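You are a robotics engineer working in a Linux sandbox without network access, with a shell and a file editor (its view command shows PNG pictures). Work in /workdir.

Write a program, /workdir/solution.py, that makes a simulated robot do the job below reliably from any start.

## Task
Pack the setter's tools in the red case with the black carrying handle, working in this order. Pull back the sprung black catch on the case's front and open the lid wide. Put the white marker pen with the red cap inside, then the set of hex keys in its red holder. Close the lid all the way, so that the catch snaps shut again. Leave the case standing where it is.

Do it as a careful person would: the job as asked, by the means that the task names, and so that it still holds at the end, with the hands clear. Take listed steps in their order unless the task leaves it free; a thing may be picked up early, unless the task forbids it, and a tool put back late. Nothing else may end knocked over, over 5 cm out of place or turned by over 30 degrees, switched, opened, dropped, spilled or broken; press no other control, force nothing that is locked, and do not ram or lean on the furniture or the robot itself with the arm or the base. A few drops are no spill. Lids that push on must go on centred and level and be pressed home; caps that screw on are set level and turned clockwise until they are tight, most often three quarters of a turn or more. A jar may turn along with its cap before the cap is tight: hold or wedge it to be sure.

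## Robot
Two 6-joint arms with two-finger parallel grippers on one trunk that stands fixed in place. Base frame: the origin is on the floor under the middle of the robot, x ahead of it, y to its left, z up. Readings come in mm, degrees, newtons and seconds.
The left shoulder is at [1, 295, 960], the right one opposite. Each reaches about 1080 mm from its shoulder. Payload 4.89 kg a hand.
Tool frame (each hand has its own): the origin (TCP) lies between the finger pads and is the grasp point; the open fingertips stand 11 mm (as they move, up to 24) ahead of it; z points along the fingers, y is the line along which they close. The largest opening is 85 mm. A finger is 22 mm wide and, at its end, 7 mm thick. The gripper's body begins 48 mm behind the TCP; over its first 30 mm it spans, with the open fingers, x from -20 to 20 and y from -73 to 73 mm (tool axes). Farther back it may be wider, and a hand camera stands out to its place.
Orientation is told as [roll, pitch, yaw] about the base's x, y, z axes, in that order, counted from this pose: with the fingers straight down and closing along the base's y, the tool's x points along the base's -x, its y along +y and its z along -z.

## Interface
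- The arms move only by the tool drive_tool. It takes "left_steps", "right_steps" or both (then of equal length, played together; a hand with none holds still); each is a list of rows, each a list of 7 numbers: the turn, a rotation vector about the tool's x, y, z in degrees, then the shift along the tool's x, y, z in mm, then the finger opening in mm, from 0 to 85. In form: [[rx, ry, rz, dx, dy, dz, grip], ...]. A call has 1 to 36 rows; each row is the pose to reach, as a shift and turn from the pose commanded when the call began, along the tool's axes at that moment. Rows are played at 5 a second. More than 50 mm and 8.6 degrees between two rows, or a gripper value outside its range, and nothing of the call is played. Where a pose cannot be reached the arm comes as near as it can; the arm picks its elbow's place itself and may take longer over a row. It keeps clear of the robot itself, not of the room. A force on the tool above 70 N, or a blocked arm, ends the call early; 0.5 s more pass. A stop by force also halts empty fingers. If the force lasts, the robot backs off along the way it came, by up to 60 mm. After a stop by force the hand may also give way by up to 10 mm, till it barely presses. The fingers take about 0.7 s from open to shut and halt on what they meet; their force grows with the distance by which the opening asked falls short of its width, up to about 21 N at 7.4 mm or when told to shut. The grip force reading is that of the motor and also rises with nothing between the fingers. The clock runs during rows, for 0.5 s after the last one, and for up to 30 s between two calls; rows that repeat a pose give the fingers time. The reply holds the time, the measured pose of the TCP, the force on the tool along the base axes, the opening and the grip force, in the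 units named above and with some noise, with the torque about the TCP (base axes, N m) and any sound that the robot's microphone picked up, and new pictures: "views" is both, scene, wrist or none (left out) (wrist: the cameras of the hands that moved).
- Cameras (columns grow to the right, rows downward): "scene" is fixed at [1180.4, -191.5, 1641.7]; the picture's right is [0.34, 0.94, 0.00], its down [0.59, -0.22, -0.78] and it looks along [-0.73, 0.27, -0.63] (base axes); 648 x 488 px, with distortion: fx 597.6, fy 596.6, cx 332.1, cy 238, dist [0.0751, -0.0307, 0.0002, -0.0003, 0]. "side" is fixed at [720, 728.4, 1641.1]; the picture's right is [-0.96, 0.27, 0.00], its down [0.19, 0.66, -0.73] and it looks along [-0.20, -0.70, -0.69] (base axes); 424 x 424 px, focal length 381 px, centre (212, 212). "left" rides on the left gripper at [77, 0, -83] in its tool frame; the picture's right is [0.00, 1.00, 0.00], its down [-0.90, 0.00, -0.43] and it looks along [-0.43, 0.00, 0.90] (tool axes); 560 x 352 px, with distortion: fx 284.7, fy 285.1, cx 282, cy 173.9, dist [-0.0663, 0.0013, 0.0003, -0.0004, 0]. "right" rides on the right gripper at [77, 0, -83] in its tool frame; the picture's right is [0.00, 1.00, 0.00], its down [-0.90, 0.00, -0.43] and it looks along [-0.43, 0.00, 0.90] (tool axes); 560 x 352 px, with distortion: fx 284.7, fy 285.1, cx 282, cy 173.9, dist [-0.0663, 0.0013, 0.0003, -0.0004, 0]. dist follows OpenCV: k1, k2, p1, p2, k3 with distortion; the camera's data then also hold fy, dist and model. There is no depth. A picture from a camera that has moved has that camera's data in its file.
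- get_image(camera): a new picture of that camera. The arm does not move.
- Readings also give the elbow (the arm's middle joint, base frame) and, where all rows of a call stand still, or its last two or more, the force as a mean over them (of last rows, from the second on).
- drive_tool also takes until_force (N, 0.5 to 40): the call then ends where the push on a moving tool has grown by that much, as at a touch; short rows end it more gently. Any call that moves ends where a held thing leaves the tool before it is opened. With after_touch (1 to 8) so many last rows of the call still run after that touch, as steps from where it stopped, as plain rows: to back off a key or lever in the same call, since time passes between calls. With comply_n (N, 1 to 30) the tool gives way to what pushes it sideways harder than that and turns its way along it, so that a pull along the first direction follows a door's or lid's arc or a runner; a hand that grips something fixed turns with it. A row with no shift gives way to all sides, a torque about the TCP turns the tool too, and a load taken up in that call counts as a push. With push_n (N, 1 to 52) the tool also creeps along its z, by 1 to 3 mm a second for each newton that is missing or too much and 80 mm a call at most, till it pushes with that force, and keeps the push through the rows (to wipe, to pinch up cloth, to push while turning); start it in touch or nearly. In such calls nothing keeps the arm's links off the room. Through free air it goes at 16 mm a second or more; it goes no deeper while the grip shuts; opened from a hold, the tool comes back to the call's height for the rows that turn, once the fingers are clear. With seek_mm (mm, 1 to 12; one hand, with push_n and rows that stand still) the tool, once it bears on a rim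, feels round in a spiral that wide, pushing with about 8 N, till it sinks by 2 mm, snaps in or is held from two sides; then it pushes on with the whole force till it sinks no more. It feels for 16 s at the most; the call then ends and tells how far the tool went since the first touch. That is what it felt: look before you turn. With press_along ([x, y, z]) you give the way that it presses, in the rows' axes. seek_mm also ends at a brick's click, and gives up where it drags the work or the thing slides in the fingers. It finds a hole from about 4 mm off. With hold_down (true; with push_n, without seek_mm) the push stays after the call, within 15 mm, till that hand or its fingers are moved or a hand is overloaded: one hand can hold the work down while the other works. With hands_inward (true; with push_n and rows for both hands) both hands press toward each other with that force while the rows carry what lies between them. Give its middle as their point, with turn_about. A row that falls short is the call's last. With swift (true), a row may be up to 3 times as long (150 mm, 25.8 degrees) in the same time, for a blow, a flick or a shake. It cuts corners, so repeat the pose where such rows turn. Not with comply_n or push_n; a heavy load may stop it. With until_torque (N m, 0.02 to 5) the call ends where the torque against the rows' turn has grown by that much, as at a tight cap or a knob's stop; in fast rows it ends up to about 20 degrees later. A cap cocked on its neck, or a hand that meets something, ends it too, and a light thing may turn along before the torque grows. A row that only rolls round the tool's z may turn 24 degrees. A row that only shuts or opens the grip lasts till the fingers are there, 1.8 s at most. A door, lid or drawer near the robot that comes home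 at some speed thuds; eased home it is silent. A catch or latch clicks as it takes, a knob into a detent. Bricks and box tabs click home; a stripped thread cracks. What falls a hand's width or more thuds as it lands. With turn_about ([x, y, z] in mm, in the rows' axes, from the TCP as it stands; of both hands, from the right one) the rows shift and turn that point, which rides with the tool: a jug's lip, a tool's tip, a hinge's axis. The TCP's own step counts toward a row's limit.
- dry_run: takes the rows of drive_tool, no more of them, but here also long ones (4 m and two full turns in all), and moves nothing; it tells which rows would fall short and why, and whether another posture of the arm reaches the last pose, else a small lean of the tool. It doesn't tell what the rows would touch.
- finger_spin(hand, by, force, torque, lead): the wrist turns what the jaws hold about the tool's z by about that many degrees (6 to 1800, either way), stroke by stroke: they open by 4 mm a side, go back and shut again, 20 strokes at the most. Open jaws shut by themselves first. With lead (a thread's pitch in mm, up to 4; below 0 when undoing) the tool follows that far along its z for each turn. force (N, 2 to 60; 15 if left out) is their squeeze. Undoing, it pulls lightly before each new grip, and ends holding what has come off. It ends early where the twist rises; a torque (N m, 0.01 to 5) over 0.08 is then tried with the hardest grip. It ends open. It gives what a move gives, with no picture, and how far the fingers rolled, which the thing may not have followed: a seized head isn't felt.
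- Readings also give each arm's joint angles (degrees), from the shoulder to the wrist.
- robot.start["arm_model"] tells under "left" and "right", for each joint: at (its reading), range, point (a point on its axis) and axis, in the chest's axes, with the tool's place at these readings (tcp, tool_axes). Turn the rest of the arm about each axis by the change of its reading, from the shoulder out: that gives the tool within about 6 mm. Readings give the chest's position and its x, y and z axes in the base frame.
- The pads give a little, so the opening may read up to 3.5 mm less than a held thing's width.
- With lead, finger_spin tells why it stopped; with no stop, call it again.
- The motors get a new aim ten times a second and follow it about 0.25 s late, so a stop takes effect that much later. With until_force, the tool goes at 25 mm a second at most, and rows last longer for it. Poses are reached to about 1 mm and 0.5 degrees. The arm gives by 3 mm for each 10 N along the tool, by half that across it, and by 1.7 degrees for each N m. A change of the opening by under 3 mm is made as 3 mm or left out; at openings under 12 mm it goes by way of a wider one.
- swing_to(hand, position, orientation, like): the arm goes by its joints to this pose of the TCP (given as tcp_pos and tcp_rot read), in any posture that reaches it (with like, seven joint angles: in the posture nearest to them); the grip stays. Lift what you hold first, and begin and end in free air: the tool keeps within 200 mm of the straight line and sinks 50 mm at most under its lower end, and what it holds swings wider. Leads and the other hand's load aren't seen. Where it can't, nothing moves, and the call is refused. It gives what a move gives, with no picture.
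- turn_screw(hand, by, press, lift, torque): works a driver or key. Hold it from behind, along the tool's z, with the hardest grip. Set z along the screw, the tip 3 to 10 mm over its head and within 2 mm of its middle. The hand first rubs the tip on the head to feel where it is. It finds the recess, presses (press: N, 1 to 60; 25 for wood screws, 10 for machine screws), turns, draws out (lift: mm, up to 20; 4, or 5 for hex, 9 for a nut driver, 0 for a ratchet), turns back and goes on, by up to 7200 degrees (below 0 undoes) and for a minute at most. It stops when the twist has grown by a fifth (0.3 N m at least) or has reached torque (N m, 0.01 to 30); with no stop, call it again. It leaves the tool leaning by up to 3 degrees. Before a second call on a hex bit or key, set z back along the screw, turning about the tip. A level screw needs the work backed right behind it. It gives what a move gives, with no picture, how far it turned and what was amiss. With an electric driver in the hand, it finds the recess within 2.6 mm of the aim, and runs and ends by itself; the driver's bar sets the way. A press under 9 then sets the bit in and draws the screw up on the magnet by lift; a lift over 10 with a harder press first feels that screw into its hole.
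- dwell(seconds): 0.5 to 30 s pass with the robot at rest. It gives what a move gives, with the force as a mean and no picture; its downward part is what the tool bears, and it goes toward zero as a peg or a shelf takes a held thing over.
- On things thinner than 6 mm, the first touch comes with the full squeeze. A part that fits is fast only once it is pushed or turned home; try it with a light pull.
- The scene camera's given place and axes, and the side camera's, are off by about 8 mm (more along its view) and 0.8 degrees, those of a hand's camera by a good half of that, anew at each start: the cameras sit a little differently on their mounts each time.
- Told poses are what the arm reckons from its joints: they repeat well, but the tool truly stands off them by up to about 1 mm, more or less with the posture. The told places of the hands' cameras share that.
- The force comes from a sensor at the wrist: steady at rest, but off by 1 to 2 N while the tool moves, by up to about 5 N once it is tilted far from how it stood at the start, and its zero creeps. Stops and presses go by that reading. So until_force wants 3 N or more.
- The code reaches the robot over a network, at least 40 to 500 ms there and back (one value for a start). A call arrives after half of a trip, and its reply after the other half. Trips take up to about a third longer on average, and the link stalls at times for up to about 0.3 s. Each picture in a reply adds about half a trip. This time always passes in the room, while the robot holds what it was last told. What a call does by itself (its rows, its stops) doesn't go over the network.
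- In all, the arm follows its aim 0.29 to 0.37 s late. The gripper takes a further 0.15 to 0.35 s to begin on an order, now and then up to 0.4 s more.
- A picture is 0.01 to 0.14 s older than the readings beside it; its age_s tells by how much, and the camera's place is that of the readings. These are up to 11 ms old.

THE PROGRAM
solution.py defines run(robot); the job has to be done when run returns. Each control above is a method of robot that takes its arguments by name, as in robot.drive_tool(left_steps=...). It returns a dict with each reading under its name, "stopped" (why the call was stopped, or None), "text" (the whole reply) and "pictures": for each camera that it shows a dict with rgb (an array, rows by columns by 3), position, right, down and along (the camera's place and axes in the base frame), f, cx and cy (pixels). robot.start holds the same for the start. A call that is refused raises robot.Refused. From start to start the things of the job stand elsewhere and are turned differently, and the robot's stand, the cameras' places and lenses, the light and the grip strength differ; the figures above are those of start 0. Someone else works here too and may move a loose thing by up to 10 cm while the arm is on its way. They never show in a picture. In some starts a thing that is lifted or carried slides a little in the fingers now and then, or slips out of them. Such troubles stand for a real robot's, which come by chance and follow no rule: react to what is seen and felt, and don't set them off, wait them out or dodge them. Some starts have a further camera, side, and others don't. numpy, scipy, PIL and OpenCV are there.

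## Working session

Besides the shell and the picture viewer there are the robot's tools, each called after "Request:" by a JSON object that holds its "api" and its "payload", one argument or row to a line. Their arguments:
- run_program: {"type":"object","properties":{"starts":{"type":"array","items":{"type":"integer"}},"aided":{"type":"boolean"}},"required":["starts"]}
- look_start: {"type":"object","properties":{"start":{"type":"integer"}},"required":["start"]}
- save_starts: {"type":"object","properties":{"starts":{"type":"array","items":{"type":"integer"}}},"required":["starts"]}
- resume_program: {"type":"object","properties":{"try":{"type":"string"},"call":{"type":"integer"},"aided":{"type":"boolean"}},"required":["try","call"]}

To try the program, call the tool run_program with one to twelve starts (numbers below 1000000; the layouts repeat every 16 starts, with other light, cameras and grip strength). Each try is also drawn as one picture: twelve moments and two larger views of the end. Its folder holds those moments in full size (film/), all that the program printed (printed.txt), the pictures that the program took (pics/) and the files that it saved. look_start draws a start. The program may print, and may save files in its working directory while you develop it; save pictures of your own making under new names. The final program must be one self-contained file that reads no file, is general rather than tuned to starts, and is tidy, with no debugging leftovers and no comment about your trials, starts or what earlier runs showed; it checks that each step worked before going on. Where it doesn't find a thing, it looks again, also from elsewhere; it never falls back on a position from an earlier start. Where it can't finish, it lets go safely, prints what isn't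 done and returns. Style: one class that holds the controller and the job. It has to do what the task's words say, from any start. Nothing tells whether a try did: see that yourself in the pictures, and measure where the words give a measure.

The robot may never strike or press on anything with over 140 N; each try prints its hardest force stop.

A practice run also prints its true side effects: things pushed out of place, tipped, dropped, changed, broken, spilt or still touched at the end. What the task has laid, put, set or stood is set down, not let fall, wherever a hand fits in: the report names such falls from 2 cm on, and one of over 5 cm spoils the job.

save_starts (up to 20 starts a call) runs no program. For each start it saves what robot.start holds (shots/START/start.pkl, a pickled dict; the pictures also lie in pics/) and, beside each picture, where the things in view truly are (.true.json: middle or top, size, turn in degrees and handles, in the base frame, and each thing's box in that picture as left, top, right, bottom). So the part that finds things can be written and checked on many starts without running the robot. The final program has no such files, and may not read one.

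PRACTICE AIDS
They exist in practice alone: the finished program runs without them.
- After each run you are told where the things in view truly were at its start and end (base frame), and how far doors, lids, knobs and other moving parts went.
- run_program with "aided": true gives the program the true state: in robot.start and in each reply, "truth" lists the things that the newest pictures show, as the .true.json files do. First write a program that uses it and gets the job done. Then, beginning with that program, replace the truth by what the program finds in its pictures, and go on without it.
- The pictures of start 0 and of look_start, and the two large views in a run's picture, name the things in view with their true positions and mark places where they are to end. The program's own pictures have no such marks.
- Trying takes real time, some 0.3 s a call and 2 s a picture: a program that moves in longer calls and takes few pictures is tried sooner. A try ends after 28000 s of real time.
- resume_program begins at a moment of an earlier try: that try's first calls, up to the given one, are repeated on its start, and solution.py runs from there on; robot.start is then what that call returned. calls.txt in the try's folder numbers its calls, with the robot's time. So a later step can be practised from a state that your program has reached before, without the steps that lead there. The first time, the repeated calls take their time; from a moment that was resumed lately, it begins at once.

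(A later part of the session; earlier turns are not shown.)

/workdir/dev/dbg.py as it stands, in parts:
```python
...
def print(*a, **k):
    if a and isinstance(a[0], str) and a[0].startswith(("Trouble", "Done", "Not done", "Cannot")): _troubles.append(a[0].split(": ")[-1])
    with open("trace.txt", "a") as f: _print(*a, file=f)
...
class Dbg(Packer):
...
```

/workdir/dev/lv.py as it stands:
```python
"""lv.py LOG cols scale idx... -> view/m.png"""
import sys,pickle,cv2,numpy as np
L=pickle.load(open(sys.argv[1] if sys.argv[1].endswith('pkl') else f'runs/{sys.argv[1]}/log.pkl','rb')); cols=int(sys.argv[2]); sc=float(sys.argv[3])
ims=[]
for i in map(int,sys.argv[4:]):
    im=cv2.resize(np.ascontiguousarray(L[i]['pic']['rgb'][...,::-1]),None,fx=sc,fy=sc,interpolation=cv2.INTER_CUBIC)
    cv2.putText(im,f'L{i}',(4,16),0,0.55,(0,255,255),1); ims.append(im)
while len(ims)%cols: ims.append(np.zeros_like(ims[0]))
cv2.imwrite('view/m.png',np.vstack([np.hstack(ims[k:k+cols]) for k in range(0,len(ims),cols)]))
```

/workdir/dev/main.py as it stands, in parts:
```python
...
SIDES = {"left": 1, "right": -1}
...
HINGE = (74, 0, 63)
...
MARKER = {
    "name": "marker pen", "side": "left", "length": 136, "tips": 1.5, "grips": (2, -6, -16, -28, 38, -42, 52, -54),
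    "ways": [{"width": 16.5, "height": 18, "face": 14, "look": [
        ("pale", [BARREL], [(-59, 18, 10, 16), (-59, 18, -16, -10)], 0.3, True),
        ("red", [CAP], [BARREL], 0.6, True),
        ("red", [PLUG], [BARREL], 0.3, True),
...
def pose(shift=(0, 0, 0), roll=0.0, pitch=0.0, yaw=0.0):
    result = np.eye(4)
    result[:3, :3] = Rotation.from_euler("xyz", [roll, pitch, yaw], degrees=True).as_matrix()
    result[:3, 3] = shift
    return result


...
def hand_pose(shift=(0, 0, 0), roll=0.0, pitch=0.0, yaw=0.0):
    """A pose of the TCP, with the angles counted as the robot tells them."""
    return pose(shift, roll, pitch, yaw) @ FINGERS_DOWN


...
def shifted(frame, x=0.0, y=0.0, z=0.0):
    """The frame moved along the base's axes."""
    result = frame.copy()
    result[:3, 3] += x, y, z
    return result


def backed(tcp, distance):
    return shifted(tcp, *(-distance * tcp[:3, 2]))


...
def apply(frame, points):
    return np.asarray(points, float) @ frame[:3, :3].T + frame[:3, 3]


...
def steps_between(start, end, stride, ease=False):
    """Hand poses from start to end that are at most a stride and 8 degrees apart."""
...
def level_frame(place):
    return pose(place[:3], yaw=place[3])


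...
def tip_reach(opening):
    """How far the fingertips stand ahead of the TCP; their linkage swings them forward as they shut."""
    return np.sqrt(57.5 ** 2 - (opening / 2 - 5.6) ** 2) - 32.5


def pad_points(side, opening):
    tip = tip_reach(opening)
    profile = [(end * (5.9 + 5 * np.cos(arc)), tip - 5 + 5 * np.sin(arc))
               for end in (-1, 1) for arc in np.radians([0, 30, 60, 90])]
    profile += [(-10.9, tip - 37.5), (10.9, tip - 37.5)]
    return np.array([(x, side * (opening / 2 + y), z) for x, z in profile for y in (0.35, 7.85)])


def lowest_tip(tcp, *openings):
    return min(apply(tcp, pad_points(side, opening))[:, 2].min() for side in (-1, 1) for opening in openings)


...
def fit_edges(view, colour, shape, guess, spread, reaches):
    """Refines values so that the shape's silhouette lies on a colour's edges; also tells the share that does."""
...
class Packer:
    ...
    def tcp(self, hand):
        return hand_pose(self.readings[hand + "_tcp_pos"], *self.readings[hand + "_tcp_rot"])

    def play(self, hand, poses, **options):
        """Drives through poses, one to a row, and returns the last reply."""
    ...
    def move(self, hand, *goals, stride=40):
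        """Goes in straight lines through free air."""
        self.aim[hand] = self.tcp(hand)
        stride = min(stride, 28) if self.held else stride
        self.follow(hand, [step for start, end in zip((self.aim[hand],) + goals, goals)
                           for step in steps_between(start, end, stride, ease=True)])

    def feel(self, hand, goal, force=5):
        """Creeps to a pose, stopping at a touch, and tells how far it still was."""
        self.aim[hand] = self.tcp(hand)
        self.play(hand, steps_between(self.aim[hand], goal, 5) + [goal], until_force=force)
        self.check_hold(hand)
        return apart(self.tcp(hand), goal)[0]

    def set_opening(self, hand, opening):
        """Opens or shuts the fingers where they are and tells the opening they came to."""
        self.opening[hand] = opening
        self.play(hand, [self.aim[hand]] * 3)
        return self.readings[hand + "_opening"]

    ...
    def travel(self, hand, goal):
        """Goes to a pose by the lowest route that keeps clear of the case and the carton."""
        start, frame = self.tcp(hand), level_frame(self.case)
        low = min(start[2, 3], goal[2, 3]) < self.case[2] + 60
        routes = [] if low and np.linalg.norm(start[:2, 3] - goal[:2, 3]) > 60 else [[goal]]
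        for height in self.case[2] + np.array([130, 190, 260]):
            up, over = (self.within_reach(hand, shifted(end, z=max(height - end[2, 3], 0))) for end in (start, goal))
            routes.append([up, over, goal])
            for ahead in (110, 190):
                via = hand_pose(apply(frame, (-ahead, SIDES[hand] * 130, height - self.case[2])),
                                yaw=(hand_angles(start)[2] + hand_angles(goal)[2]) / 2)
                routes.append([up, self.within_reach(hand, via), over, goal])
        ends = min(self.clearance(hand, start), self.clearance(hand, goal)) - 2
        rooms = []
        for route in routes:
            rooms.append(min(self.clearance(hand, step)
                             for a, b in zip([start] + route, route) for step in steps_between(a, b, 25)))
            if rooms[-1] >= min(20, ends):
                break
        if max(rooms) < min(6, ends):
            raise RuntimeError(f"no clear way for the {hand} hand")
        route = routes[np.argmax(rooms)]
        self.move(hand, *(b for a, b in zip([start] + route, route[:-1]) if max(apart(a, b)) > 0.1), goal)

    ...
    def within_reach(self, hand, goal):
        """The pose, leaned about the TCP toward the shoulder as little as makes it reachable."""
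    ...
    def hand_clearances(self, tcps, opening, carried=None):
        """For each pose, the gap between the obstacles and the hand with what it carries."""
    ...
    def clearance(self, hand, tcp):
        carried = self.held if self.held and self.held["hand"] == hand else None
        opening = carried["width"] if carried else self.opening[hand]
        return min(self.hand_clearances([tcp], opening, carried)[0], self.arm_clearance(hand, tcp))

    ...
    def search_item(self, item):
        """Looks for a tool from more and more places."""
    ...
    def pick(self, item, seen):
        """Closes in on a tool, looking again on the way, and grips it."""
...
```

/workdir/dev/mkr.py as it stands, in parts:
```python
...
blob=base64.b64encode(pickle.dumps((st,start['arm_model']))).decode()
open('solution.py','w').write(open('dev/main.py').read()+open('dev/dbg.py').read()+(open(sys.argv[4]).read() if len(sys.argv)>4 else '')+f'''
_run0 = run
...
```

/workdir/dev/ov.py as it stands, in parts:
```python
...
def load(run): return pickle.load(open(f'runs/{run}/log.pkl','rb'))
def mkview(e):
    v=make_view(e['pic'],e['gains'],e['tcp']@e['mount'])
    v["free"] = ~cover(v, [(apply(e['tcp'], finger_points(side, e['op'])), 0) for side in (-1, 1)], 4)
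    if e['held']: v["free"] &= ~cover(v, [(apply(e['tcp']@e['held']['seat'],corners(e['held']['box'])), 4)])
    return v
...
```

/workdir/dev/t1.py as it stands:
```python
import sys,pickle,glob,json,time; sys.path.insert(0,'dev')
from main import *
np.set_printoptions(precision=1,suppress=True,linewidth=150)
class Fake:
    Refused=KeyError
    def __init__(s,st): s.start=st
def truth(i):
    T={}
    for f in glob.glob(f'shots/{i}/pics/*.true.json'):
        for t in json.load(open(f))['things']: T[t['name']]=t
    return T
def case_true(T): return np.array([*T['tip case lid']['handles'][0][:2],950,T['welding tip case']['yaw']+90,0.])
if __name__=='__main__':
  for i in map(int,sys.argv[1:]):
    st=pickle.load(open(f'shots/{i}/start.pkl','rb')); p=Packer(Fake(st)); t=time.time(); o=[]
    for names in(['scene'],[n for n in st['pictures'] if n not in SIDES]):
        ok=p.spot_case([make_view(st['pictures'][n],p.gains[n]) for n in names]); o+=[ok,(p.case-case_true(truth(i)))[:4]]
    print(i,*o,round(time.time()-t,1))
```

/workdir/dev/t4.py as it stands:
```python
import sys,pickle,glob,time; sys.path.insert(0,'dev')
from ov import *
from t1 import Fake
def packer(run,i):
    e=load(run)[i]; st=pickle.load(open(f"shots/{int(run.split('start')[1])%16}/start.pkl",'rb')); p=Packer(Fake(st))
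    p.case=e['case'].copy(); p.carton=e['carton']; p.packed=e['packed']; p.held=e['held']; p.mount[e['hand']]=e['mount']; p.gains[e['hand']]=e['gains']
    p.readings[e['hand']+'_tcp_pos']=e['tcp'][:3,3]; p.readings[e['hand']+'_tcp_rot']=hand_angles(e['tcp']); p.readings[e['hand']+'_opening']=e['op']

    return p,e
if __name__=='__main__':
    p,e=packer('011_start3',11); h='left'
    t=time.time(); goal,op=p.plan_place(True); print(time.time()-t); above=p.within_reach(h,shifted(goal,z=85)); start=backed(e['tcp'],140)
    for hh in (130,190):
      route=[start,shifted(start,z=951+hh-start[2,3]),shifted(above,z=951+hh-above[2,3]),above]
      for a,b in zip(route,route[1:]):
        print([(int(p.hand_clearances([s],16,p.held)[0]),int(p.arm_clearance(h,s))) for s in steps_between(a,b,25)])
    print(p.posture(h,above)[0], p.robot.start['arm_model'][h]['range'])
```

```bash
cd /workdir; grep -n "find L" runs/022_start205/trace.txt | head -2 | cut -c1-120; grep carton runs/022_start205/trace.txt; cat > dev/stage.py <<'EOF'

def tr(s, name="marker pen", h="left"):
    s.play(h, [s.aim[h]] * 2, views="both"); t = s.T[name]; return np.array(t["centre"]), t["yaw"], t["tilt"]
def put(s, item, x, y, yaw, z=0, roll=0):
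    """takes the tool and lets it go at a place given from the carton's middle, z above the bench"""
    seen = s.search_item(item); s.pick(item, seen); h = s.held["hand"]; o = s.held["origin"]; w = s.held["width"]
    s.move(h, backed(o, 60)); goal = hand_pose((s.carton[0] + x, s.carton[1] + y, s.carton[2] - 130 + 26 + z), roll=roll, yaw=yaw)
    s.clutter = None; s.travel(h, s.within_reach(h, backed(goal, 40))); s.feel(h, s.within_reach(h, goal)); s.held = None; s.set_opening(h, w + 10); s.move(h, backed(s.tcp(h), 120))
    s.dropped[item["name"]] = goal[:3, 3]
def flush(s, name="marker pen", h="left"):
    c, yaw, _ = tr(s, name, h); k = SIDES[h]; s.opening[h] = 0; wall = s.carton[1] + 150 * k
    for x in (-35, 35, -35):
        p = hand_pose((c[0] + x, wall + k * 100, 823), roll=0, pitch=-35, yaw=-90 * k) @ pose((0, 0, -tip_reach(0))); p = shifted(p, z=822.5 - lowest_tip(p, 0))
        s.travel(h, backed(p, 140)); s.move(h, backed(p, 30)); s.feel(h, p); s.feel(h, shifted(p, y=-k * (80 if h == "left" else 60)), 3); s.move(h, shifted(s.tcp(h), y=k * 20), backed(p, 140))
    return tr(s, name, h)
EOF
cat dev/stage.py > dev/e8.py; cat >> dev/e8.py <<'EOF'
def _exp(s):
    h = "left"; s.dropped = {}; put(s, MARKER, -30, 205, 0); flush(s)
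    for end, skew, off, run in VARIANTS:
        c, yaw, tilt = tr(s)
        if abs(c[2] - 829) > 4 or abs(c[1] - 159) > 6: _print("not flush", c, yaw); return
        ground = pose((c[0], c[1], 820), yaw=(yaw + 90) % 180 - 90)
        tilted = pose(roll=-35) @ hand_pose(yaw=-90 - end * skew) @ pose((0, 0, -tip_reach(0))); tilted = shifted(tilted, z=2.5 - lowest_tip(tilted, 0))
        ymin = min(apply(tilted, pad_points(k, 0))[:, 1].min() for k in (-1, 1))
        a = ground @ shifted(tilted, end * (68 + 20), -8.25 + off - ymin); b = shifted(a, *(ground[:3, 0] * -end * (run + 12)))
        s.travel(h, backed(a, 140)); s.move(h, backed(a, 50)); l1 = s.feel(h, a, 4); l2 = s.feel(h, b, 8); r = tr(s)
        s.move(h, shifted(s.tcp(h), 5 * end, 5), backed(shifted(s.tcp(h), 5 * end, 5), 140))
        _print(end, skew, off, "before", c, yaw, tilt, "left", round(l1), round(l2), "after", r); flush(s)
Dbg.run = _exp
VARIANTS = [(-1, 15, 1.5, 60), (1, 15, 1.5, 60), (-1, 15, 4, 60), (1, 15, 4, 60), (-1, 30, 1.5, 60), (1, 30, 1.5, 60)]
EOF
python3 dev/mkr.py 022_start205 37 m dev/e8.py
```

```text
14:[83s c39] find L8 marker pen ('bench', array([696.6, 404.6, 828.7]), 12.0, 1, 1.65) 5.0 true ([697.0, 403.0, 829.0], 
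31:[134s c60] find L15 marker pen ('case', array([682.1,  45.8, 962.2]), -31.5, 1, 2.04) 5.0 true ([682.0, 45.0, 963.0],
[38s c19] carton [701.5  -0.2 949.7   0. ]
```

Request:
{"api": "resume_program", "payload": {
  "try": "022_start205",
  "call": 37,
  "aided": true
}}

```text
start 205: the program ran to its end; ended at 118 s after 18 calls; force stops 1, the hardest at 70 N; side effects: paint marker is still touched; picture: runs/024_start205/film.png
truly, at the start (base frame, mm): tip case lid middle [693.0, 16.0, 1026.0], turned to -0.0 degrees (shut 0.0, open 100.0); marker pen middle [697.0, 403.0, 829.0], turned 12.0 degrees; welding tip case middle [695.0, 16.0, 983.0], turned -72.0 degrees; hex key set middle [725.0, -407.0, 834.0], turned -109.0 degrees; tip case catch middle [619.0, -9.0, 1003.0], turned to -0.0 degrees (shut 0.0, open 40.0)
truly, at the end (base frame, mm): tip case lid middle [788.0, 49.0, 1084.0], turned to 100.0 degrees (shut 0.0, open 100.0); marker pen middle [671.0, 203.0, 883.0], turned 0.0 degrees; welding tip case middle [695.0, 18.0, 983.0], turned -72.0 degrees; hex key set middle [725.0, -407.0, 834.0], turned -109.0 degrees; round table index button middle [831.0, 241.0, 865.0], slid to -0.0 (shut 0.0, open 4.0); round table power switch middle [831.0, 302.0, 872.0], turned to 0.0 degrees (shut 0.0, open 90.0); taped carton middle [700.0, 0.0, 885.0], turned -90.0 degrees; stud middle [888.0, 120.0, 831.0], turned 175.0 degrees; stud middle [911.0, 125.0, 840.0], turned -87.0 degrees; stud middle [899.0, 111.0, 841.0], turned 88.0 degrees; stud middle [903.0, 120.0, 831.0], turned -5.0 degrees; steel cup middle [910.0, 120.0, 845.0], turned -90.0 degrees; stud middle [917.0, 120.0, 831.0], turned 175.0 degrees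; stud middle [932.0, 120.0, 831.0], turned -5.0 degrees; tip case catch middle [780.0, 46.0, 1165.0], turned to -0.0 degrees (shut 0.0, open 40.0); stud middle [955.0, 34.0, 827.0], turned 120.0 degrees
truly, parts that move: tip case lid turns from 0 (shut) to 100 (open) degrees: -0 at the start, -0 to 100 on the way, 100 at the end; tip case catch turns from 0 (shut) to 40 (open) degrees: -0 at the start, -0 to 29.8 on the way, -0 at the end; round table power switch turns from 0 (shut) to 90 (open) degrees: 0 at the start, 0 to 0 on the way, 0 at the end; round table index button slides from 0 (shut) to 4 (open) mm: -0 at the start, -0 to -0 on the way, -0 at the end; gauge plunger slides from 0 (shut) to 70 (open) mm: 0 at the start, 0 to 0 on the way, 0 at the end; small round table turns from 0 (shut) to 360 (open) degrees: -0 at the start, -0 to -0 on the way, -0 at the end
Traceback (most recent call last):
  File "solution.py", line 1419, in run
    try: p.run()
         ~~~~~^^
  File "solution.py", line 1440, in _exp
    h = "left"; s.dropped = {}; put(s, MARKER, -30, 205, 0); flush(s)
                                ~~~^^^^^^^^^^^^^^^^^^^^^^^^
  File "solution.py", line 1431, in put
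    s.clutter = None; s.travel(h, s.within_reach(h, backed(goal, 40))); s.feel(h, s.within_reach(h, goal)); s.held = None; s.set_opening(h, w + 10); s.move(h, backed(s.tcp(h), 120))
                      ~~~~~~~~^^^^^^^^^^^^^^^^^^^^^^^^^^^^^^^^^^^^^^^^
  File "solution.py", line 593, in travel
    self.move(hand, *(b for a, b in zip([start] + route, route[:-1]) if max(apart(a, b)) > 0.1), goal)
    ~~~~~~~~~^^^^^^^^^^^^^^^^^^^^^^^^^^^^^^^^^^^^^^^^^^^^^^^^^^^^^^^^^^^^^^^^^^^^^^^^^^^^^^^^^^^^^^^^^
  File "solution.py", line 547, in move
    self.follow(hand, [step for start, end in zip((self.aim[hand],) + goals, goals)
    ~~~~~~~~~~~^^^^^^^^^^^^^^^^^^^^^^^^^^^^^^^^^^^^^^^^^^^^^^^^^^^^^^^^^^^^^^^^^^^^
  File "solution.py", line 541, in follow
    raise RuntimeError(f"the {hand} hand did not get through: {stopped or 'it fell short'}")
RuntimeError: the left hand did not get through: stopped in row 29 (left hand): the force on the tool passed its limit at 70 N (the readings are from after the stop); the commanded pose is now the measured one
```

```bash
cd /workdir; python3 - <<'EOF'
s=open('dev/main.py').read()
s=s.replace('''        ends = min(self.clearance(hand, start), self.clearance(hand, goal)) - 2
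        rooms = []
''','''        ends, rooms = min(self.clearance(hand, start), max(self.clearance(hand, goal), 0)) - 2, []
''')
open('dev/main.py','w').write(s)
s=open('dev/e8.py').read().replace("-30, 205, 0","-30, 232, 0")
open('dev/e8.py','w').write(s)
EOF
python3 dev/mkr.py 022_start205 37 m dev/e8.py
```

```text
(no output)
```

Request:
{"api": "resume_program", "payload": {
  "try": "022_start205",
  "call": 37,
  "aided": true
}}

```text
start 205: the program ran to its end; ended at 171 s after 39 calls; force stops 0; side effects: none; picture: runs/025_start205/film.png
truly, at the start (base frame, mm): tip case lid middle [693.0, 16.0, 1026.0], turned to -0.0 degrees (shut 0.0, open 100.0); marker pen middle [697.0, 403.0, 829.0], turned 12.0 degrees; welding tip case middle [695.0, 16.0, 983.0], turned -72.0 degrees; hex key set middle [725.0, -407.0, 834.0], turned -109.0 degrees; tip case catch middle [619.0, -9.0, 1003.0], turned to -0.0 degrees (shut 0.0, open 40.0)
truly, at the end (base frame, mm): tip case lid middle [788.0, 49.0, 1084.0], turned to 100.0 degrees (shut 0.0, open 100.0); marker pen middle [654.0, 195.0, 828.0], turned -36.0 degrees; welding tip case middle [695.0, 18.0, 983.0], turned -72.0 degrees; hex key set middle [725.0, -407.0, 834.0], turned -109.0 degrees; round table power switch middle [831.0, 302.0, 872.0], turned to 0.0 degrees (shut 0.0, open 90.0); round table index button middle [831.0, 241.0, 865.0], slid to -0.0 (shut 0.0, open 4.0); steel flange middle [887.0, 525.0, 891.0], turned -90.0 degrees; taped carton middle [700.0, 0.0, 885.0], turned -90.0 degrees; stud middle [888.0, 120.0, 831.0], turned 175.0 degrees; stud middle [911.0, 125.0, 840.0], turned -87.0 degrees; stud middle [903.0, 120.0, 831.0], turned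 -5.0 degrees; stud middle [899.0, 111.0, 841.0], turned 88.0 degrees; steel cup middle [910.0, 120.0, 845.0], turned -90.0 degrees; stud middle [917.0, 120.0, 831.0], turned 175.0 degrees; tip case catch middle [780.0, 46.0, 1165.0], turned to -0.0 degrees (shut 0.0, open 40.0); stud middle [932.0, 120.0, 831.0], turned -5.0 degrees
truly, parts that move: tip case lid turns from 0 (shut) to 100 (open) degrees: -0 at the start, -0 to 100 on the way, 100 at the end; tip case catch turns from 0 (shut) to 40 (open) degrees: -0 at the start, -0 to -0 on the way, -0 at the end; round table power switch turns from 0 (shut) to 90 (open) degrees: 0 at the start, 0 to 0 on the way, 0 at the end; round table index button slides from 0 (shut) to 4 (open) mm: -0 at the start, -0 to -0 on the way, -0 at the end; small round table turns from 0 (shut) to 360 (open) degrees: -0 at the start, -0 to -0 on the way, -0 at the end
not flush [654. 195. 828.] -36.0
```

```bash
cd /workdir; python3 - <<'EOF'
for f in ('dev/stage.py','dev/e8.py'):
    s=open(f).read()
    a=s.index('def flush'); b=s.index('    return tr(s, name, h)')
    s=s[:a]+'''def flush(s, name="marker pen", h="left"):
    k = SIDES[h]; s.opening[h] = 66; wall = s.carton[1] + 150 * k; half = 8.3 if h == "left" else 18
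    for _ in range(2):
        c, yaw, _t = tr(s, name, h)
        if abs(abs(c[1] - wall) - half) < 1.6: break
        p = hand_pose((c[0], wall + k * 100, 823), roll=0, pitch=-35, yaw=-90 * k) @ pose((0, 0, -tip_reach(66))); p = shifted(p, z=822.5 - lowest_tip(p, 66))
        s.travel(h, backed(p, 140)); s.move(h, backed(p, 30)); s.feel(h, p); s.feel(h, shifted(p, y=-k * (90 - 2 * half)), 3); s.move(h, shifted(s.tcp(h), y=k * 20), backed(p, 140))
    s.opening[h] = 0
'''+s[b:]
    open(f,'w').write(s)
EOF
python3 dev/mkr.py 022_start205 37 m dev/e8.py
```

```text
(no output)
```

Request:
{"api": "resume_program", "payload": {
  "try": "022_start205",
  "call": 37,
  "aided": true
}}

```text
start 205: the program ran to its end; ended at 157 s after 35 calls; force stops 0; side effects: none; picture: runs/026_start205/film.png
truly, at the start (base frame, mm): tip case lid middle [693.0, 16.0, 1026.0], turned to -0.0 degrees (shut 0.0, open 100.0); marker pen middle [697.0, 403.0, 829.0], turned 12.0 degrees; welding tip case middle [695.0, 16.0, 983.0], turned -72.0 degrees; hex key set middle [725.0, -407.0, 834.0], turned -109.0 degrees; tip case catch middle [619.0, -9.0, 1003.0], turned to -0.0 degrees (shut 0.0, open 40.0)
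truly, at the end (base frame, mm): tip case lid middle [788.0, 49.0, 1084.0], turned to 100.0 degrees (shut 0.0, open 100.0); marker pen middle [669.0, 201.0, 828.0], turned -1.0 degrees; welding tip case middle [695.0, 18.0, 983.0], turned -72.0 degrees; hex key set middle [725.0, -407.0, 834.0], turned -109.0 degrees; round table power switch middle [831.0, 302.0, 872.0], turned to 0.0 degrees (shut 0.0, open 90.0); round table index button middle [831.0, 241.0, 865.0], slid to -0.0 (shut 0.0, open 4.0); steel flange middle [887.0, 525.0, 891.0], turned -90.0 degrees; stud middle [888.0, 120.0, 831.0], turned 175.0 degrees; stud middle [911.0, 125.0, 840.0], turned -87.0 degrees; stud middle [903.0, 120.0, 831.0], turned -5.0 degrees; steel cup middle [910.0, 120.0, 845.0], turned -90.0 degrees; stud middle [899.0, 111.0, 841.0], turned 88.0 degrees; taped carton middle [700.0, 0.0, 885.0], turned -90.0 degrees; stud middle [917.0, 120.0, 831.0], turned 175.0 degrees; stud middle [932.0, 120.0, 831.0], turned -5.0 degrees; tip case catch middle [780.0, 46.0, 1165.0], turned to -0.0 degrees (shut 0.0, open 40.0)
truly, parts that move: tip case lid turns from 0 (shut) to 100 (open) degrees: -0 at the start, -0 to 100 on the way, 100 at the end; tip case catch turns from 0 (shut) to 40 (open) degrees: -0 at the start, -0 to -0 on the way, -0 at the end; round table power switch turns from 0 (shut) to 90 (open) degrees: 0 at the start, 0 to 0 on the way, 0 at the end; round table index button slides from 0 (shut) to 4 (open) mm: -0 at the start, -0 to -0 on the way, -0 at the end; small round table turns from 0 (shut) to 360 (open) degrees: -0 at the start, -0 to -0 on the way, -0 at the end
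not flush [669. 201. 828.] -1.0
```

```bash
cd /workdir; tail -9 runs/026_start205/trace.txt | cut -c1-200
```

```text
[108s c15] open left 0 -> 16.3 24.3
[109s c16] seat L4 [ 1.1  0.  17. ] -> [ 1.1  0.  16. ] tilt -0.3 True true [ 1.9 -1.9 16.7]
[120s c19] feel left 0.7 touch [-0.4, -0.5, 1.0]
[122s c20] open left 26.3 -> 26.5 0.0
[137s c25] feel left 0.8 None [1.0, 0.2, -0.4]
[139s c26] feel left 52.6 touch [0.9, -0.1, -0.3]
[149s c31] feel left 0.7 None [0.5, 0.2, -0.5]
[151s c32] feel left 45.7 touch [0.5, 0.3, -0.3]
[157s c35] cpu 2 packed {}
```

```bash
cd /workdir; sed -i 's/(90 - 2 \* half)), 3)/(90 - 2 * half)), 6)/' dev/stage.py dev/e8.py; python3 dev/mkr.py 022_start205 37 m dev/e8.py
```

```text
(no output)
```

Request:
{"api": "resume_program", "payload": {
  "try": "022_start205",
  "call": 37,
  "aided": true
}}

```text
start 205: the program ran to its end; ended at 336 s after 111 calls; force stops 0; side effects: none; picture: runs/027_start205/film.png
truly, at the start (base frame, mm): tip case lid middle [693.0, 16.0, 1026.0], turned to -0.0 degrees (shut 0.0, open 100.0); marker pen middle [697.0, 403.0, 829.0], turned 12.0 degrees; welding tip case middle [695.0, 16.0, 983.0], turned -72.0 degrees; hex key set middle [725.0, -407.0, 834.0], turned -109.0 degrees; tip case catch middle [619.0, -9.0, 1003.0], turned to -0.0 degrees (shut 0.0, open 40.0)
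truly, at the end (base frame, mm): tip case lid middle [788.0, 49.0, 1084.0], turned to 100.0 degrees (shut 0.0, open 100.0); marker pen middle [821.0, 163.0, 829.0], turned 3.0 degrees; welding tip case middle [695.0, 18.0, 983.0], turned -72.0 degrees; hex key set middle [725.0, -407.0, 834.0], turned -109.0 degrees; round table power switch middle [831.0, 302.0, 872.0], turned to -0.0 degrees (shut 0.0, open 90.0); round table index button middle [831.0, 241.0, 865.0], slid to -0.0 (shut 0.0, open 4.0); stud middle [888.0, 120.0, 831.0], turned 175.0 degrees; stud middle [911.0, 125.0, 840.0], turned -87.0 degrees; steel cup middle [910.0, 120.0, 845.0], turned -90.0 degrees; stud middle [903.0, 120.0, 831.0], turned -5.0 degrees; stud middle [917.0, 120.0, 831.0], turned 175.0 degrees; stud middle [899.0, 111.0, 841.0], turned 88.0 degrees; stud middle [932.0, 120.0, 831.0], turned -5.0 degrees; steel flange middle [887.0, 525.0, 891.0], turned -90.0 degrees; scale power button middle [1036.0, 128.0, 861.0], slid to -0.0 (shut 0.0, open 4.0); small round table middle [1015.0, 525.0, 882.0], turned to -0.0 degrees (shut 0.0, open 360.0)
truly, parts that move: tip case lid turns from 0 (shut) to 100 (open) degrees: -0 at the start, -0 to 100 on the way, 100 at the end; tip case catch turns from 0 (shut) to 40 (open) degrees: -0 at the start, -0 to -0 on the way, -0 at the end; round table power switch turns from 0 (shut) to 90 (open) degrees: 0 at the start, 0 to 0.2 on the way, -0 at the end; round table index button slides from 0 (shut) to 4 (open) mm: -0 at the start, -0 to -0 on the way, -0 at the end; small round table turns from 0 (shut) to 360 (open) degrees: -0 at the start, -0 to -0 on the way, -0 at the end; scale power button slides from 0 (shut) to 4 (open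) mm: -0 at the start, -0 to -0 on the way, -0 at the end; scale tare button slides from 0 (shut) to 4 (open) mm: -0 at the start, -0 to -0 on the way, -0 at the end
-1 15 1.5 before [667. 160. 829.] 1.0 0 left 1 1 after (array([726., 159., 829.]), 1.0, 18)
1 15 1.5 before [726. 159. 829.] 1.0 18 left 23 55 after (array([726., 159., 829.]), 1.0, 18)
-1 15 4 before [726. 159. 829.] 1.0 18 left 1 1 after (array([786., 161., 829.]), 2.0, 18)
1 15 4 before [786. 161. 829.] 2.0 18 left 3 37 after (array([759., 161., 829.]), 2.0, 18)
-1 30 1.5 before [759. 161. 829.] 2.0 18 left 1 1 after (array([821., 163., 829.]), 3.0, 18)
Traceback (most recent call last):
  File "solution.py", line 1418, in run
    try: p.run()
         ~~~~~^^
  File "solution.py", line 1452, in _exp
    _print(end, skew, off, "before", c, yaw, tilt, "left", round(l1), round(l2), "after", r); flush(s)
                                                                                              ~~~~~^^^
  File "solution.py", line 1438, in flush
    s.travel(h, backed(p, 140)); s.move(h, backed(p, 30)); s.feel(h, p); s.feel(h, shifted(p, y=-k * (90 - 2 * half)), 6); s.move(h, shifted(s.tcp(h), y=k * 20), backed(p, 140))
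                                                                                                                           ~~~~~~^^^^^^^^^^^^^^^^^^^^^^^^^^^^^^^^^^^^^^^^^^^^^^^^
  File "solution.py", line 547, in move
    self.follow(hand, [step for start, end in zip((self.aim[hand],) + goals, goals)
    ~~~~~~~~~~~^^^^^^^^^^^^^^^^^^^^^^^^^^^^^^^^^^^^^^^^^^^^^^^^^^^^^^^^^^^^^^^^^^^^
  File "solution.py", line 541, in follow
    raise RuntimeError(f"the {hand} hand did not get through: {stopped or 'it fell short'}")
RuntimeError: the left hand did not get through: stopped in row 4 (left hand): the held thing left the tool; the commanded pose is now the measured one
```

```bash
cd /workdir; tail -n +12 runs/027_start205/trace.txt | cut -c1-100 | head -30
```

```text
[122s c20] open left 26.3 -> 26.5 0.0
[137s c25] feel left 0.4 None [0.7, 0.9, -0.4]
[141s c26] feel left 2.3 None [0.4, 1.2, 2.8]
[150s c31] feel left 0.5 None [0.6, 0.5, -0.4]
[155s c32] feel left 1.2 None [0.9, 2.1, 1.1]
[171s c38] feel left 0.8 None [0.3, 0.9, -0.3]
[175s c39] feel left 0.9 None [-1.1, 0.5, 2.2]
[194s c47] feel left 22.7 touch [0.6, 0.6, 0.6]
[196s c48] feel left 54.9 touch [-0.7, -0.4, 3.1]
[215s c56] feel left 0.6 None [0.4, 0.9, -0.5]
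[219s c57] feel left 0.7 None [0.3, 0.3, 0.1]
[233s c63] feel left 35.1 touch [-0.9, 1.8, 5.7]
[234s c64] feel left 95.3 touch [-2.0, 1.6, 6.1]
[242s c69] feel left 35.2 touch [-1.3, 1.8, 5.4]
[243s c70] feel left 93.5 touch [-2.6, -3.9, 8.0]
[259s c76] feel left 3.1 touch [0.5, -0.4, -0.6]
[262s c77] feel left 37.0 touch [1.8, 0.8, -0.4]
[276s c83] feel left 38.1 touch [1.2, 1.1, 3.8]
[277s c84] feel left 92.6 touch [-0.5, -0.7, 2.4]
[287s c89] feel left 38.3 touch [-0.6, -0.1, 1.8]
[288s c90] feel left 93.1 touch [-0.3, -1.0, 3.0]
[304s c96] feel left 1.0 None [1.2, 0.2, -0.7]
[308s c97] feel left 0.5 None [0.0, 1.1, -0.6]
[323s c103] feel left 42.4 touch [-8.9, 2.4, 3.5]
[324s c104] feel left 103.1 touch [-3.8, 3.3, 3.2]
[333s c109] feel left 43.0 touch [-8.8, 1.0, 5.4]
[334s c110] feel left 103.2 touch [-6.4, 3.3, 3.6]
[335s c111] STOP stopped in row 4 (left hand): the held thing left the tool; the commanded pose is n
[335s c111] cpu 2 packed {}
```

```bash
cd /workdir; cat dev/stage.py > dev/e8.py; cat >> dev/e8.py <<'EOF'
def _exp(s):
    h = "left"; s.dropped = {}; put(s, MARKER, -40, 232, 0); flush(s)
    for turn, lean, force, dx, dy in VARIANTS:
        c, yaw, tilt = tr(s)
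        if abs(c[2] - 829) > 4 or abs(c[1] - 159) > 6: _print("not flush", c, yaw); return
        ground = pose((c[0], c[1], 820), yaw=(yaw + 90) % 180 - 90)
        tilted = pose(roll=-lean) @ hand_pose(yaw=turn) @ pose((0, 0, -tip_reach(0))); tilted = shifted(tilted, z=16 - lowest_tip(tilted, 0))
        ymin = min(apply(tilted, pad_points(k, 0))[:, 1].min() for k in (-1, 1))
        a = ground @ shifted(tilted, 0, -8.25 + 2 - ymin)
        room = s.hand_clearances([a], 0)[0]
        s.travel(h, backed(shifted(a, y=6), 140)); s.move(h, shifted(a, y=4, z=25)); l1 = s.feel(h, shifted(a, z=-8), 4)
        b = s.tcp(h); down = (b[:3, :3].T @ (0, 0, -1)).tolist()
        r0 = s.play(h, steps_between(b, shifted(b, dx, dy), 3), push_n=force, press_along=down); e = s.tcp(h); s.aim[h] = e
        s.move(h, shifted(e, z=20), backed(shifted(e, z=20), 120)); r = tr(s)
        _print(turn, lean, force, dx, dy, "room", round(room), "before", c, yaw, tilt, "left", round(l1), "went", (e - b)[:3, 3], r0["stopped"], "after", r); flush(s)
Dbg.run = _exp
VARIANTS = [(-90, 25, 4, 0, 26), (0, 30, 4, 0, 26), (-90, 25, 4, -50, 0), (-90, 25, 8, 50, 0), (-90, 25, 4, -40, 25), (-90, 25, 4, 0, 45)]
EOF
python3 dev/mkr.py 022_start205 37 m dev/e8.py
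```

```text
(no output)
```

Request:
{"api": "resume_program", "payload": {
  "try": "022_start205",
  "call": 37,
  "aided": true
}}

```text
start 205: the program ran to its end; ended at 361 s after 116 calls; force stops 1, the hardest at 70 N; side effects: none; picture: runs/028_start205/film.png
truly, at the start (base frame, mm): tip case lid middle [693.0, 16.0, 1026.0], turned to -0.0 degrees (shut 0.0, open 100.0); marker pen middle [697.0, 403.0, 829.0], turned 12.0 degrees; welding tip case middle [695.0, 16.0, 983.0], turned -72.0 degrees; hex key set middle [725.0, -407.0, 834.0], turned -109.0 degrees; tip case catch middle [619.0, -9.0, 1003.0], turned to -0.0 degrees (shut 0.0, open 40.0)
truly, at the end (base frame, mm): tip case lid middle [788.0, 49.0, 1084.0], turned to 100.0 degrees (shut 0.0, open 100.0); marker pen middle [677.0, 160.0, 830.0], turned -1.0 degrees; welding tip case middle [695.0, 18.0, 983.0], turned -72.0 degrees; hex key set middle [725.0, -407.0, 834.0], turned -109.0 degrees; round table power switch middle [831.0, 302.0, 872.0], turned to 0.0 degrees (shut 0.0, open 90.0); round table index button middle [831.0, 241.0, 865.0], slid to -0.0 (shut 0.0, open 4.0); steel flange middle [887.0, 525.0, 891.0], turned -90.0 degrees; stud middle [888.0, 120.0, 831.0], turned 175.0 degrees; stud middle [911.0, 125.0, 840.0], turned -87.0 degrees; stud middle [903.0, 120.0, 831.0], turned -5.0 degrees; steel cup middle [910.0, 120.0, 845.0], turned -90.0 degrees; stud middle [899.0, 111.0, 841.0], turned 88.0 degrees; stud middle [917.0, 120.0, 831.0], turned 175.0 degrees; taped carton middle [700.0, 0.0, 885.0], turned -90.0 degrees; stud middle [932.0, 120.0, 831.0], turned -5.0 degrees; tip case catch middle [780.0, 46.0, 1165.0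], turned to -0.0 degrees (shut 0.0, open 40.0)
truly, parts that move: tip case lid turns from 0 (shut) to 100 (open) degrees: -0 at the start, -0 to 100 on the way, 100 at the end; tip case catch turns from 0 (shut) to 40 (open) degrees: -0 at the start, -0 to -0 on the way, -0 at the end; round table power switch turns from 0 (shut) to 90 (open) degrees: 0 at the start, 0 to 0 on the way, 0 at the end; round table index button slides from 0 (shut) to 4 (open) mm: -0 at the start, -0 to -0 on the way, -0 at the end; small round table turns from 0 (shut) to 360 (open) degrees: -0 at the start, -0 to -0 on the way, -0 at the end
-90 25 4 0 26 room 4 before [656. 161. 828.] -1.0 54 left 6 went [ -0.2  26.  -10.3] None after (array([656., 164., 828.]), -1.0, 36)
0 30 4 0 26 room 1 before [655. 159. 828.] 1.0 36 left 6 went [  0.1  25.6 -10.6] None after (array([655., 164., 829.]), 1.0, 0)
-90 25 4 -50 0 room 3 before [655. 160. 829.] 1.0 0 left 6 went [-49.5   0.4  -1.5] None after (array([646., 159., 829.]), 2.0, 7)
-90 25 8 50 0 room 2 before [646. 159. 829.] 2.0 7 left 6 went [50.3  0.8 -0.3] stopped in row 17 (left hand): the force on the tool passed its limit at 70 N (the readings are from after the stop); the commanded pose is now the measured one after (array([682., 159., 829.]), 1.0, 6)
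-90 25 4 -40 25 room 2 before [682. 159. 829.] 1.0 6 left 5 went [-38.7  24.5 -12.1] None after (array([678., 159., 829.]), 1.0, 18)
-90 25 4 0 45 room 2 before [678. 159. 829.] 1.0 18 left 5 went [  0.4  44.4 -12.6] None after (array([678., 165., 830.]), 1.0, 54)
```

```bash
cd /workdir; for r in runs/022_start2*; do echo -n "$(basename $r) "; grep -E "^\[.*case L.*lid true 100" $r/trace.txt | python3 -c "
import sys,re
o=[]
for l in sys.stdin:
    m=re.search(r'\[ *([-\d. ]+)\] ([\d.]+) lid',l); v=m.group(1).split(); o.append(f'{float(v[4]):.0f}/{m.group(2)}')
print('z',v[2],' '.join(o[-9:]))"; done; grep " cal " runs/022_start206/trace.txt | cut -c1-150; python3 dev/lv.py 022_start206 2 1.1 55 56
```

```text
022_start200 z 949.5 98/1.0 100/0.83 100/0.97 100/0.91 99/0.99 98/0.96 100/0.79
022_start201 z 950.2 100/0.95 100/0.82 99/0.94 100/0.86 97/0.95 100/0.94 100/0.79
022_start202 z 949.6 100/0.96 100/0.82 100/0.96 100/0.9 100/0.97 100/0.97 100/0.91
022_start203 z 950. 100/0.98 100/0.69 98/0.95 100/0.9 98/0.95 100/0.99 100/0.78
022_start204 z 950.1 98/1.0 100/0.87 99/1.0 100/0.81 99/0.75 98/1.0 100/0.91
022_start205 z 949.7 100/0.95 100/0.86 100/0.97 100/0.81 100/0.95 100/0.95 100/0.77
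022_start206 z 951.2 94/0.94 100/0.62 99/1.0 94/0.94 100/0.51 94/0.95 100/0.51 94/0.95 100/0.57
022_start207 z 950.5 98/0.99 100/0.84 98/0.99 100/0.84 100/0.96 98/0.97 100/0.83
022_start208 z 950.2 97/0.95 100/0.8 98/0.96 100/0.89 95/0.98 98/0.97 100/0.91
022_start209 z 949.7 99/0.96 100/0.81 99/0.96 100/0.91 100/0.98 99/0.96 100/0.9
022_start210 z 950. 99/0.95 100/0.82 99/0.95 100/0.92 99/0.96 100/0.95 100/0.85
022_start211 z 949.4 100/0.97
[11s c6] cal left [-1.6  4.2  3.4] rot [0.23, -0.24, -0.34] (1.0, [18, 49, 50])
[23s c12] cal right [ 2.1 -3.1  9.1] rot [0.05, -0.07, -0.34] (1.0, [34, 68, 50])
```

View /workdir/view/m.png

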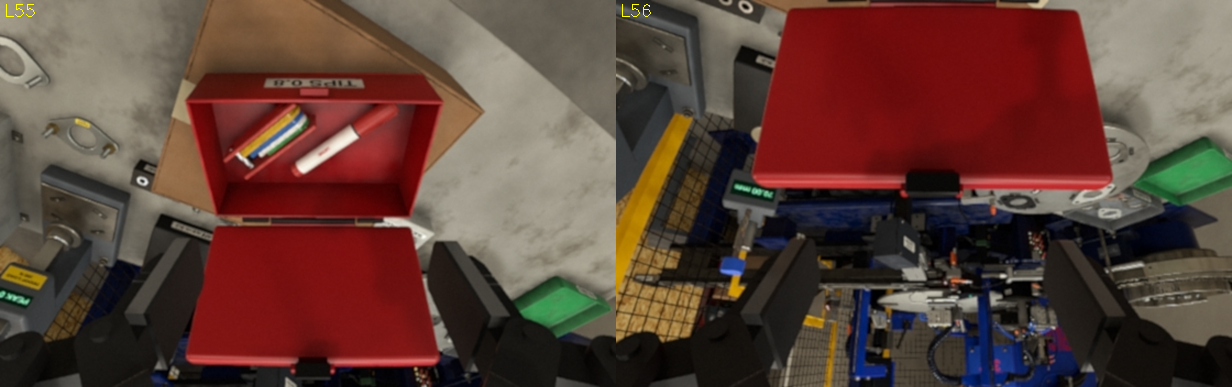

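```bash
cd /workdir; cat > dev/t9.py <<'EOF'
import sys,re,glob; sys.path.insert(0,'dev')
from t4 import *
for d in sorted(glob.glob('runs/022_start2*')+glob.glob('runs/019_start1*')):
    run=d[5:]; tr=open(d+'/trace.txt').read()
    m=re.findall(r'case L(\d+) (\w+) .*lid true 100',tr)
    if 'Done' not in tr: continue
    i=int(m[-1][0]); e=load(run)[i]; v=mkview(e); st=e['case'].copy(); st[4]=100; out=[]
    T=e['truth']['tip case lid']; yaw=np.degrees(np.arctan2(*T['axis'][1::-1]))-90
    for sz in (0.001,0.3,10):
        r,ag=fit_edges(v,'red edge',case_parts,st,(10,10,sz,.001,.001),(14,8,5,3,3)); h=apply(level_frame(r),HINGE)
        out.append(f"{(pose(yaw=r[3])[:3,:3].T@(h-np.array([*T['pivot'][:2],1013])))} {ag:.2f}")
    print(run,*out)
EOF
python3 dev/t9.py
```

```text
019_start102 [ 1.  -0.1 -0.6] 0.79 [ 1.1 -0.2 -0.7] 0.78 [ 1.1 -0.2 -0.7] 0.78
019_start104 [-1.4  1.1  0.2] 0.90 [-1.4  1.1  0.1] 0.90 [-1.4  1.1  0.1] 0.90
019_start105 [-0.5 -0.  -0.5] 0.77 [-0.  -0.  -1.2] 0.78 [ 0.1 -0.  -1.3] 0.78
019_start106 [ 0.5  0.5 -0.4] 0.78 [ 0.7  0.5 -0.6] 0.78 [ 0.7  0.5 -0.7] 0.78
019_start107 [-0.8  1.1 -0.9] 0.78 [-0.4  1.1 -1.5] 0.78 [-0.3  1.1 -1.6] 0.78
019_start108 [-0.6 -1.  -0.5] 0.77 [-0.5 -1.  -0.8] 0.77 [-0.5 -1.  -0.8] 0.77
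019_start110 [ 0.3  0.1 -0.3] 0.81 [ 0.5  0.1 -0.6] 0.81 [ 0.5  0.1 -0.7] 0.81
019_start111 [-0.8  0.4  0.2] 0.78 [-0.6  0.4  0.1] 0.78 [-0.6  0.4  0. ] 0.78
019_start112 [-1.   0.1 -0.9] 0.78 [-0.8  0.1 -1.1] 0.78 [-0.8  0.1 -1.1] 0.78
019_start113 [ 0.5  0.2 -0.5] 0.90 [ 0.6  0.2 -0.7] 0.90 [ 0.6  0.2 -0.7] 0.90
022_start200 [-1.   0.2 -0.5] 0.79 [-0.9  0.2 -0.7] 0.79 [-0.9  0.2 -0.7] 0.79
022_start201 [-0.3  0.3  0.2] 0.79 [-0.1  0.4 -0. ] 0.79 [-0.1  0.4 -0.1] 0.79
022_start202 [ 0.4 -0.8 -0.4] 0.91 [ 0.6 -0.8 -0.7] 0.91 [ 0.7 -0.8 -0.8] 0.91
022_start203 [ 0.4 -0.1  0. ] 0.78 [ 0.7  0.  -0.4] 0.78 [ 0.8  0.  -0.5] 0.78
022_start204 [1.  0.  0.1] 0.91 [1.  0.  0.1] 0.91 [1.1 0.  0.1] 0.91
022_start205 [-1.3 -0.9 -0.3] 0.77 [-1.3 -0.9 -0.5] 0.77 [-1.2 -0.9 -0.5] 0.77
022_start206 [1.2 0.2 1.2] 0.57 [ 0.2  0.1 -0.8] 0.90 [ 0.5  0.2 -1.3] 0.90
022_start207 [-0.6  1.1  0.5] 0.83 [-0.3  1.1  0.2] 0.83 [-0.3  1.1  0.1] 0.83
022_start208 [ 0.3 -0.2  0.2] 0.91 [ 0.5 -0.2 -0.4] 0.91 [ 0.6 -0.2 -0.5] 0.91
022_start209 [ 1.   0.1 -0.3] 0.90 [ 1.   0.1 -0.3] 0.90 [ 1.   0.1 -0.3] 0.90
022_start210 [-1.4 -2.1 -0. ] 0.85 [-1.2 -2.1 -0.3] 0.85 [-1.1 -2.2 -0.4] 0.85
```

```bash
cd /workdir; cat > dev/t9.py <<'EOF'
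import sys,re,glob; sys.path.insert(0,'dev')
from t4 import *
R={}
for d in sorted(glob.glob('runs/022_start2*')+glob.glob('runs/019_start1*')):
    run=d[5:]; tr=open(d+'/trace.txt').read(); L=load(run)
    if 'Done' not in tr: continue
    m=re.findall(r'case L(\d+) (\w+) \[ *([-\d. ]+)\] .*lid true (\S+)',tr)
    for n,(i,ok,st,lid) in enumerate(m):
        e=L[int(i)]; v=mkview(e); st=np.array(st.split(),float); lid=float(lid)
        if e['carton'] is None: continue
        hz=e['tcp'][2,3]-950
        kind='last' if n==len(m)-1 else 'held' if e['held'] else f"{'over' if hz>240 and e['tcp'][0,3]<st[0]-40 else 'close'}{round(lid/10)*10}"
        free=kind in('last','over0','over100','close20')
        T=e['truth']['tip case lid']
        for sz in (0.001,0.3):
            r,ag=fit_edges(v,'red edge',case_parts,st,(10,10,sz,5 if 'over' in kind or lid<1 else .001,3 if free else .001),(14,8,5,3,3)); h=apply(level_frame(r),HINGE)
            R.setdefault((kind,sz),[]).append([*(pose(yaw=r[3])[:3,:3].T@(h-np.array([*T['pivot'][:2],1013]))),r[4]-lid,ag*10])
for k in sorted(R): a=np.array(R[k]); print(k,len(a),'min',a.min(0),'max',a.max(0),'sd',a.std(0))
EOF
python3 dev/t9.py
```

```text
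('close0', 0.001) 21 min [-1.2 -1.9 -0.9 -0.   7.7] max [ 1.6  1.3  1.2  0.  10. ] sd [0.7 0.8 0.5 0.  0.5]
('close0', 0.3) 21 min [-1.1 -1.2 -1.2 -0.   9.2] max [ 1.7  1.3  0.3 -0.  10. ] sd [0.8 0.7 0.4 0.  0.2]
('close100', 0.001) 23 min [-1.4 -2.  -0.9 -0.   5.1] max [1.7 1.1 1.2 0.  9.1] sd [0.9 0.7 0.6 0.  1.1]
('close100', 0.3) 23 min [-1.4 -2.1 -1.5 -0.   7.7] max [1.1 1.1 0.2 0.  9.1] sd [0.8 0.7 0.4 0.  0.6]
('close20', 0.001) 21 min [-0.9 -2.1 -0.9 -0.8  6.7] max [1.5 1.2 1.2 1.8 9.3] sd [0.7 0.9 0.5 0.6 0.5]
('close20', 0.3) 21 min [-0.7 -2.1 -1.3 -0.7  8.2] max [1.9 1.2 0.4 1.8 9.3] sd [0.6 0.8 0.5 0.7 0.3]
('held', 0.001) 44 min [-1.8 -1.8 -0.9 -0.   6.2] max [1.1 1.8 1.2 0.  9.2] sd [0.6 0.8 0.5 0.  0.6]
('held', 0.3) 44 min [-1.7 -1.9 -1.7 -0.   8.1] max [1.  1.3 1.5 0.  9.1] sd [0.6 0.7 0.6 0.  0.4]
('last', 0.001) 21 min [-1.7 -1.9 -0.9 -0.8  8.5] max [ 1.8  1.2  1.2  0.1 10. ] sd [0.7 0.7 0.5 0.2 0.3]
('last', 0.3) 21 min [-0.8 -1.4 -0.8 -0.4  9.7] max [ 1.7  1.2  0.6 -0.1 10. ] sd [0.6 0.6 0.4 0.1 0.1]
('over0', 0.001) 21 min [-2.2 -1.7 -0.9 -1.   8.5] max [1.  1.5 1.2 0.5 9.6] sd [0.9 0.7 0.5 0.3 0.2]
('over0', 0.3) 21 min [-2.1 -1.7 -1.2 -0.8  9.1] max [1.1 1.5 0.8 0.6 9.6] sd [0.9 0.7 0.5 0.3 0.1]
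('over100', 0.001) 86 min [-2.1 -2.7 -0.9 -6.4  7.5] max [ 2.8  1.1  1.2  0.8 10. ] sd [0.9 0.7 0.5 1.7 0.3]
('over100', 0.3) 86 min [-2.1 -2.6 -1.3 -4.7  8.9] max [ 2.4  1.1  1.3  0.7 10. ] sd [0.8 0.7 0.5 1.  0.2]
```

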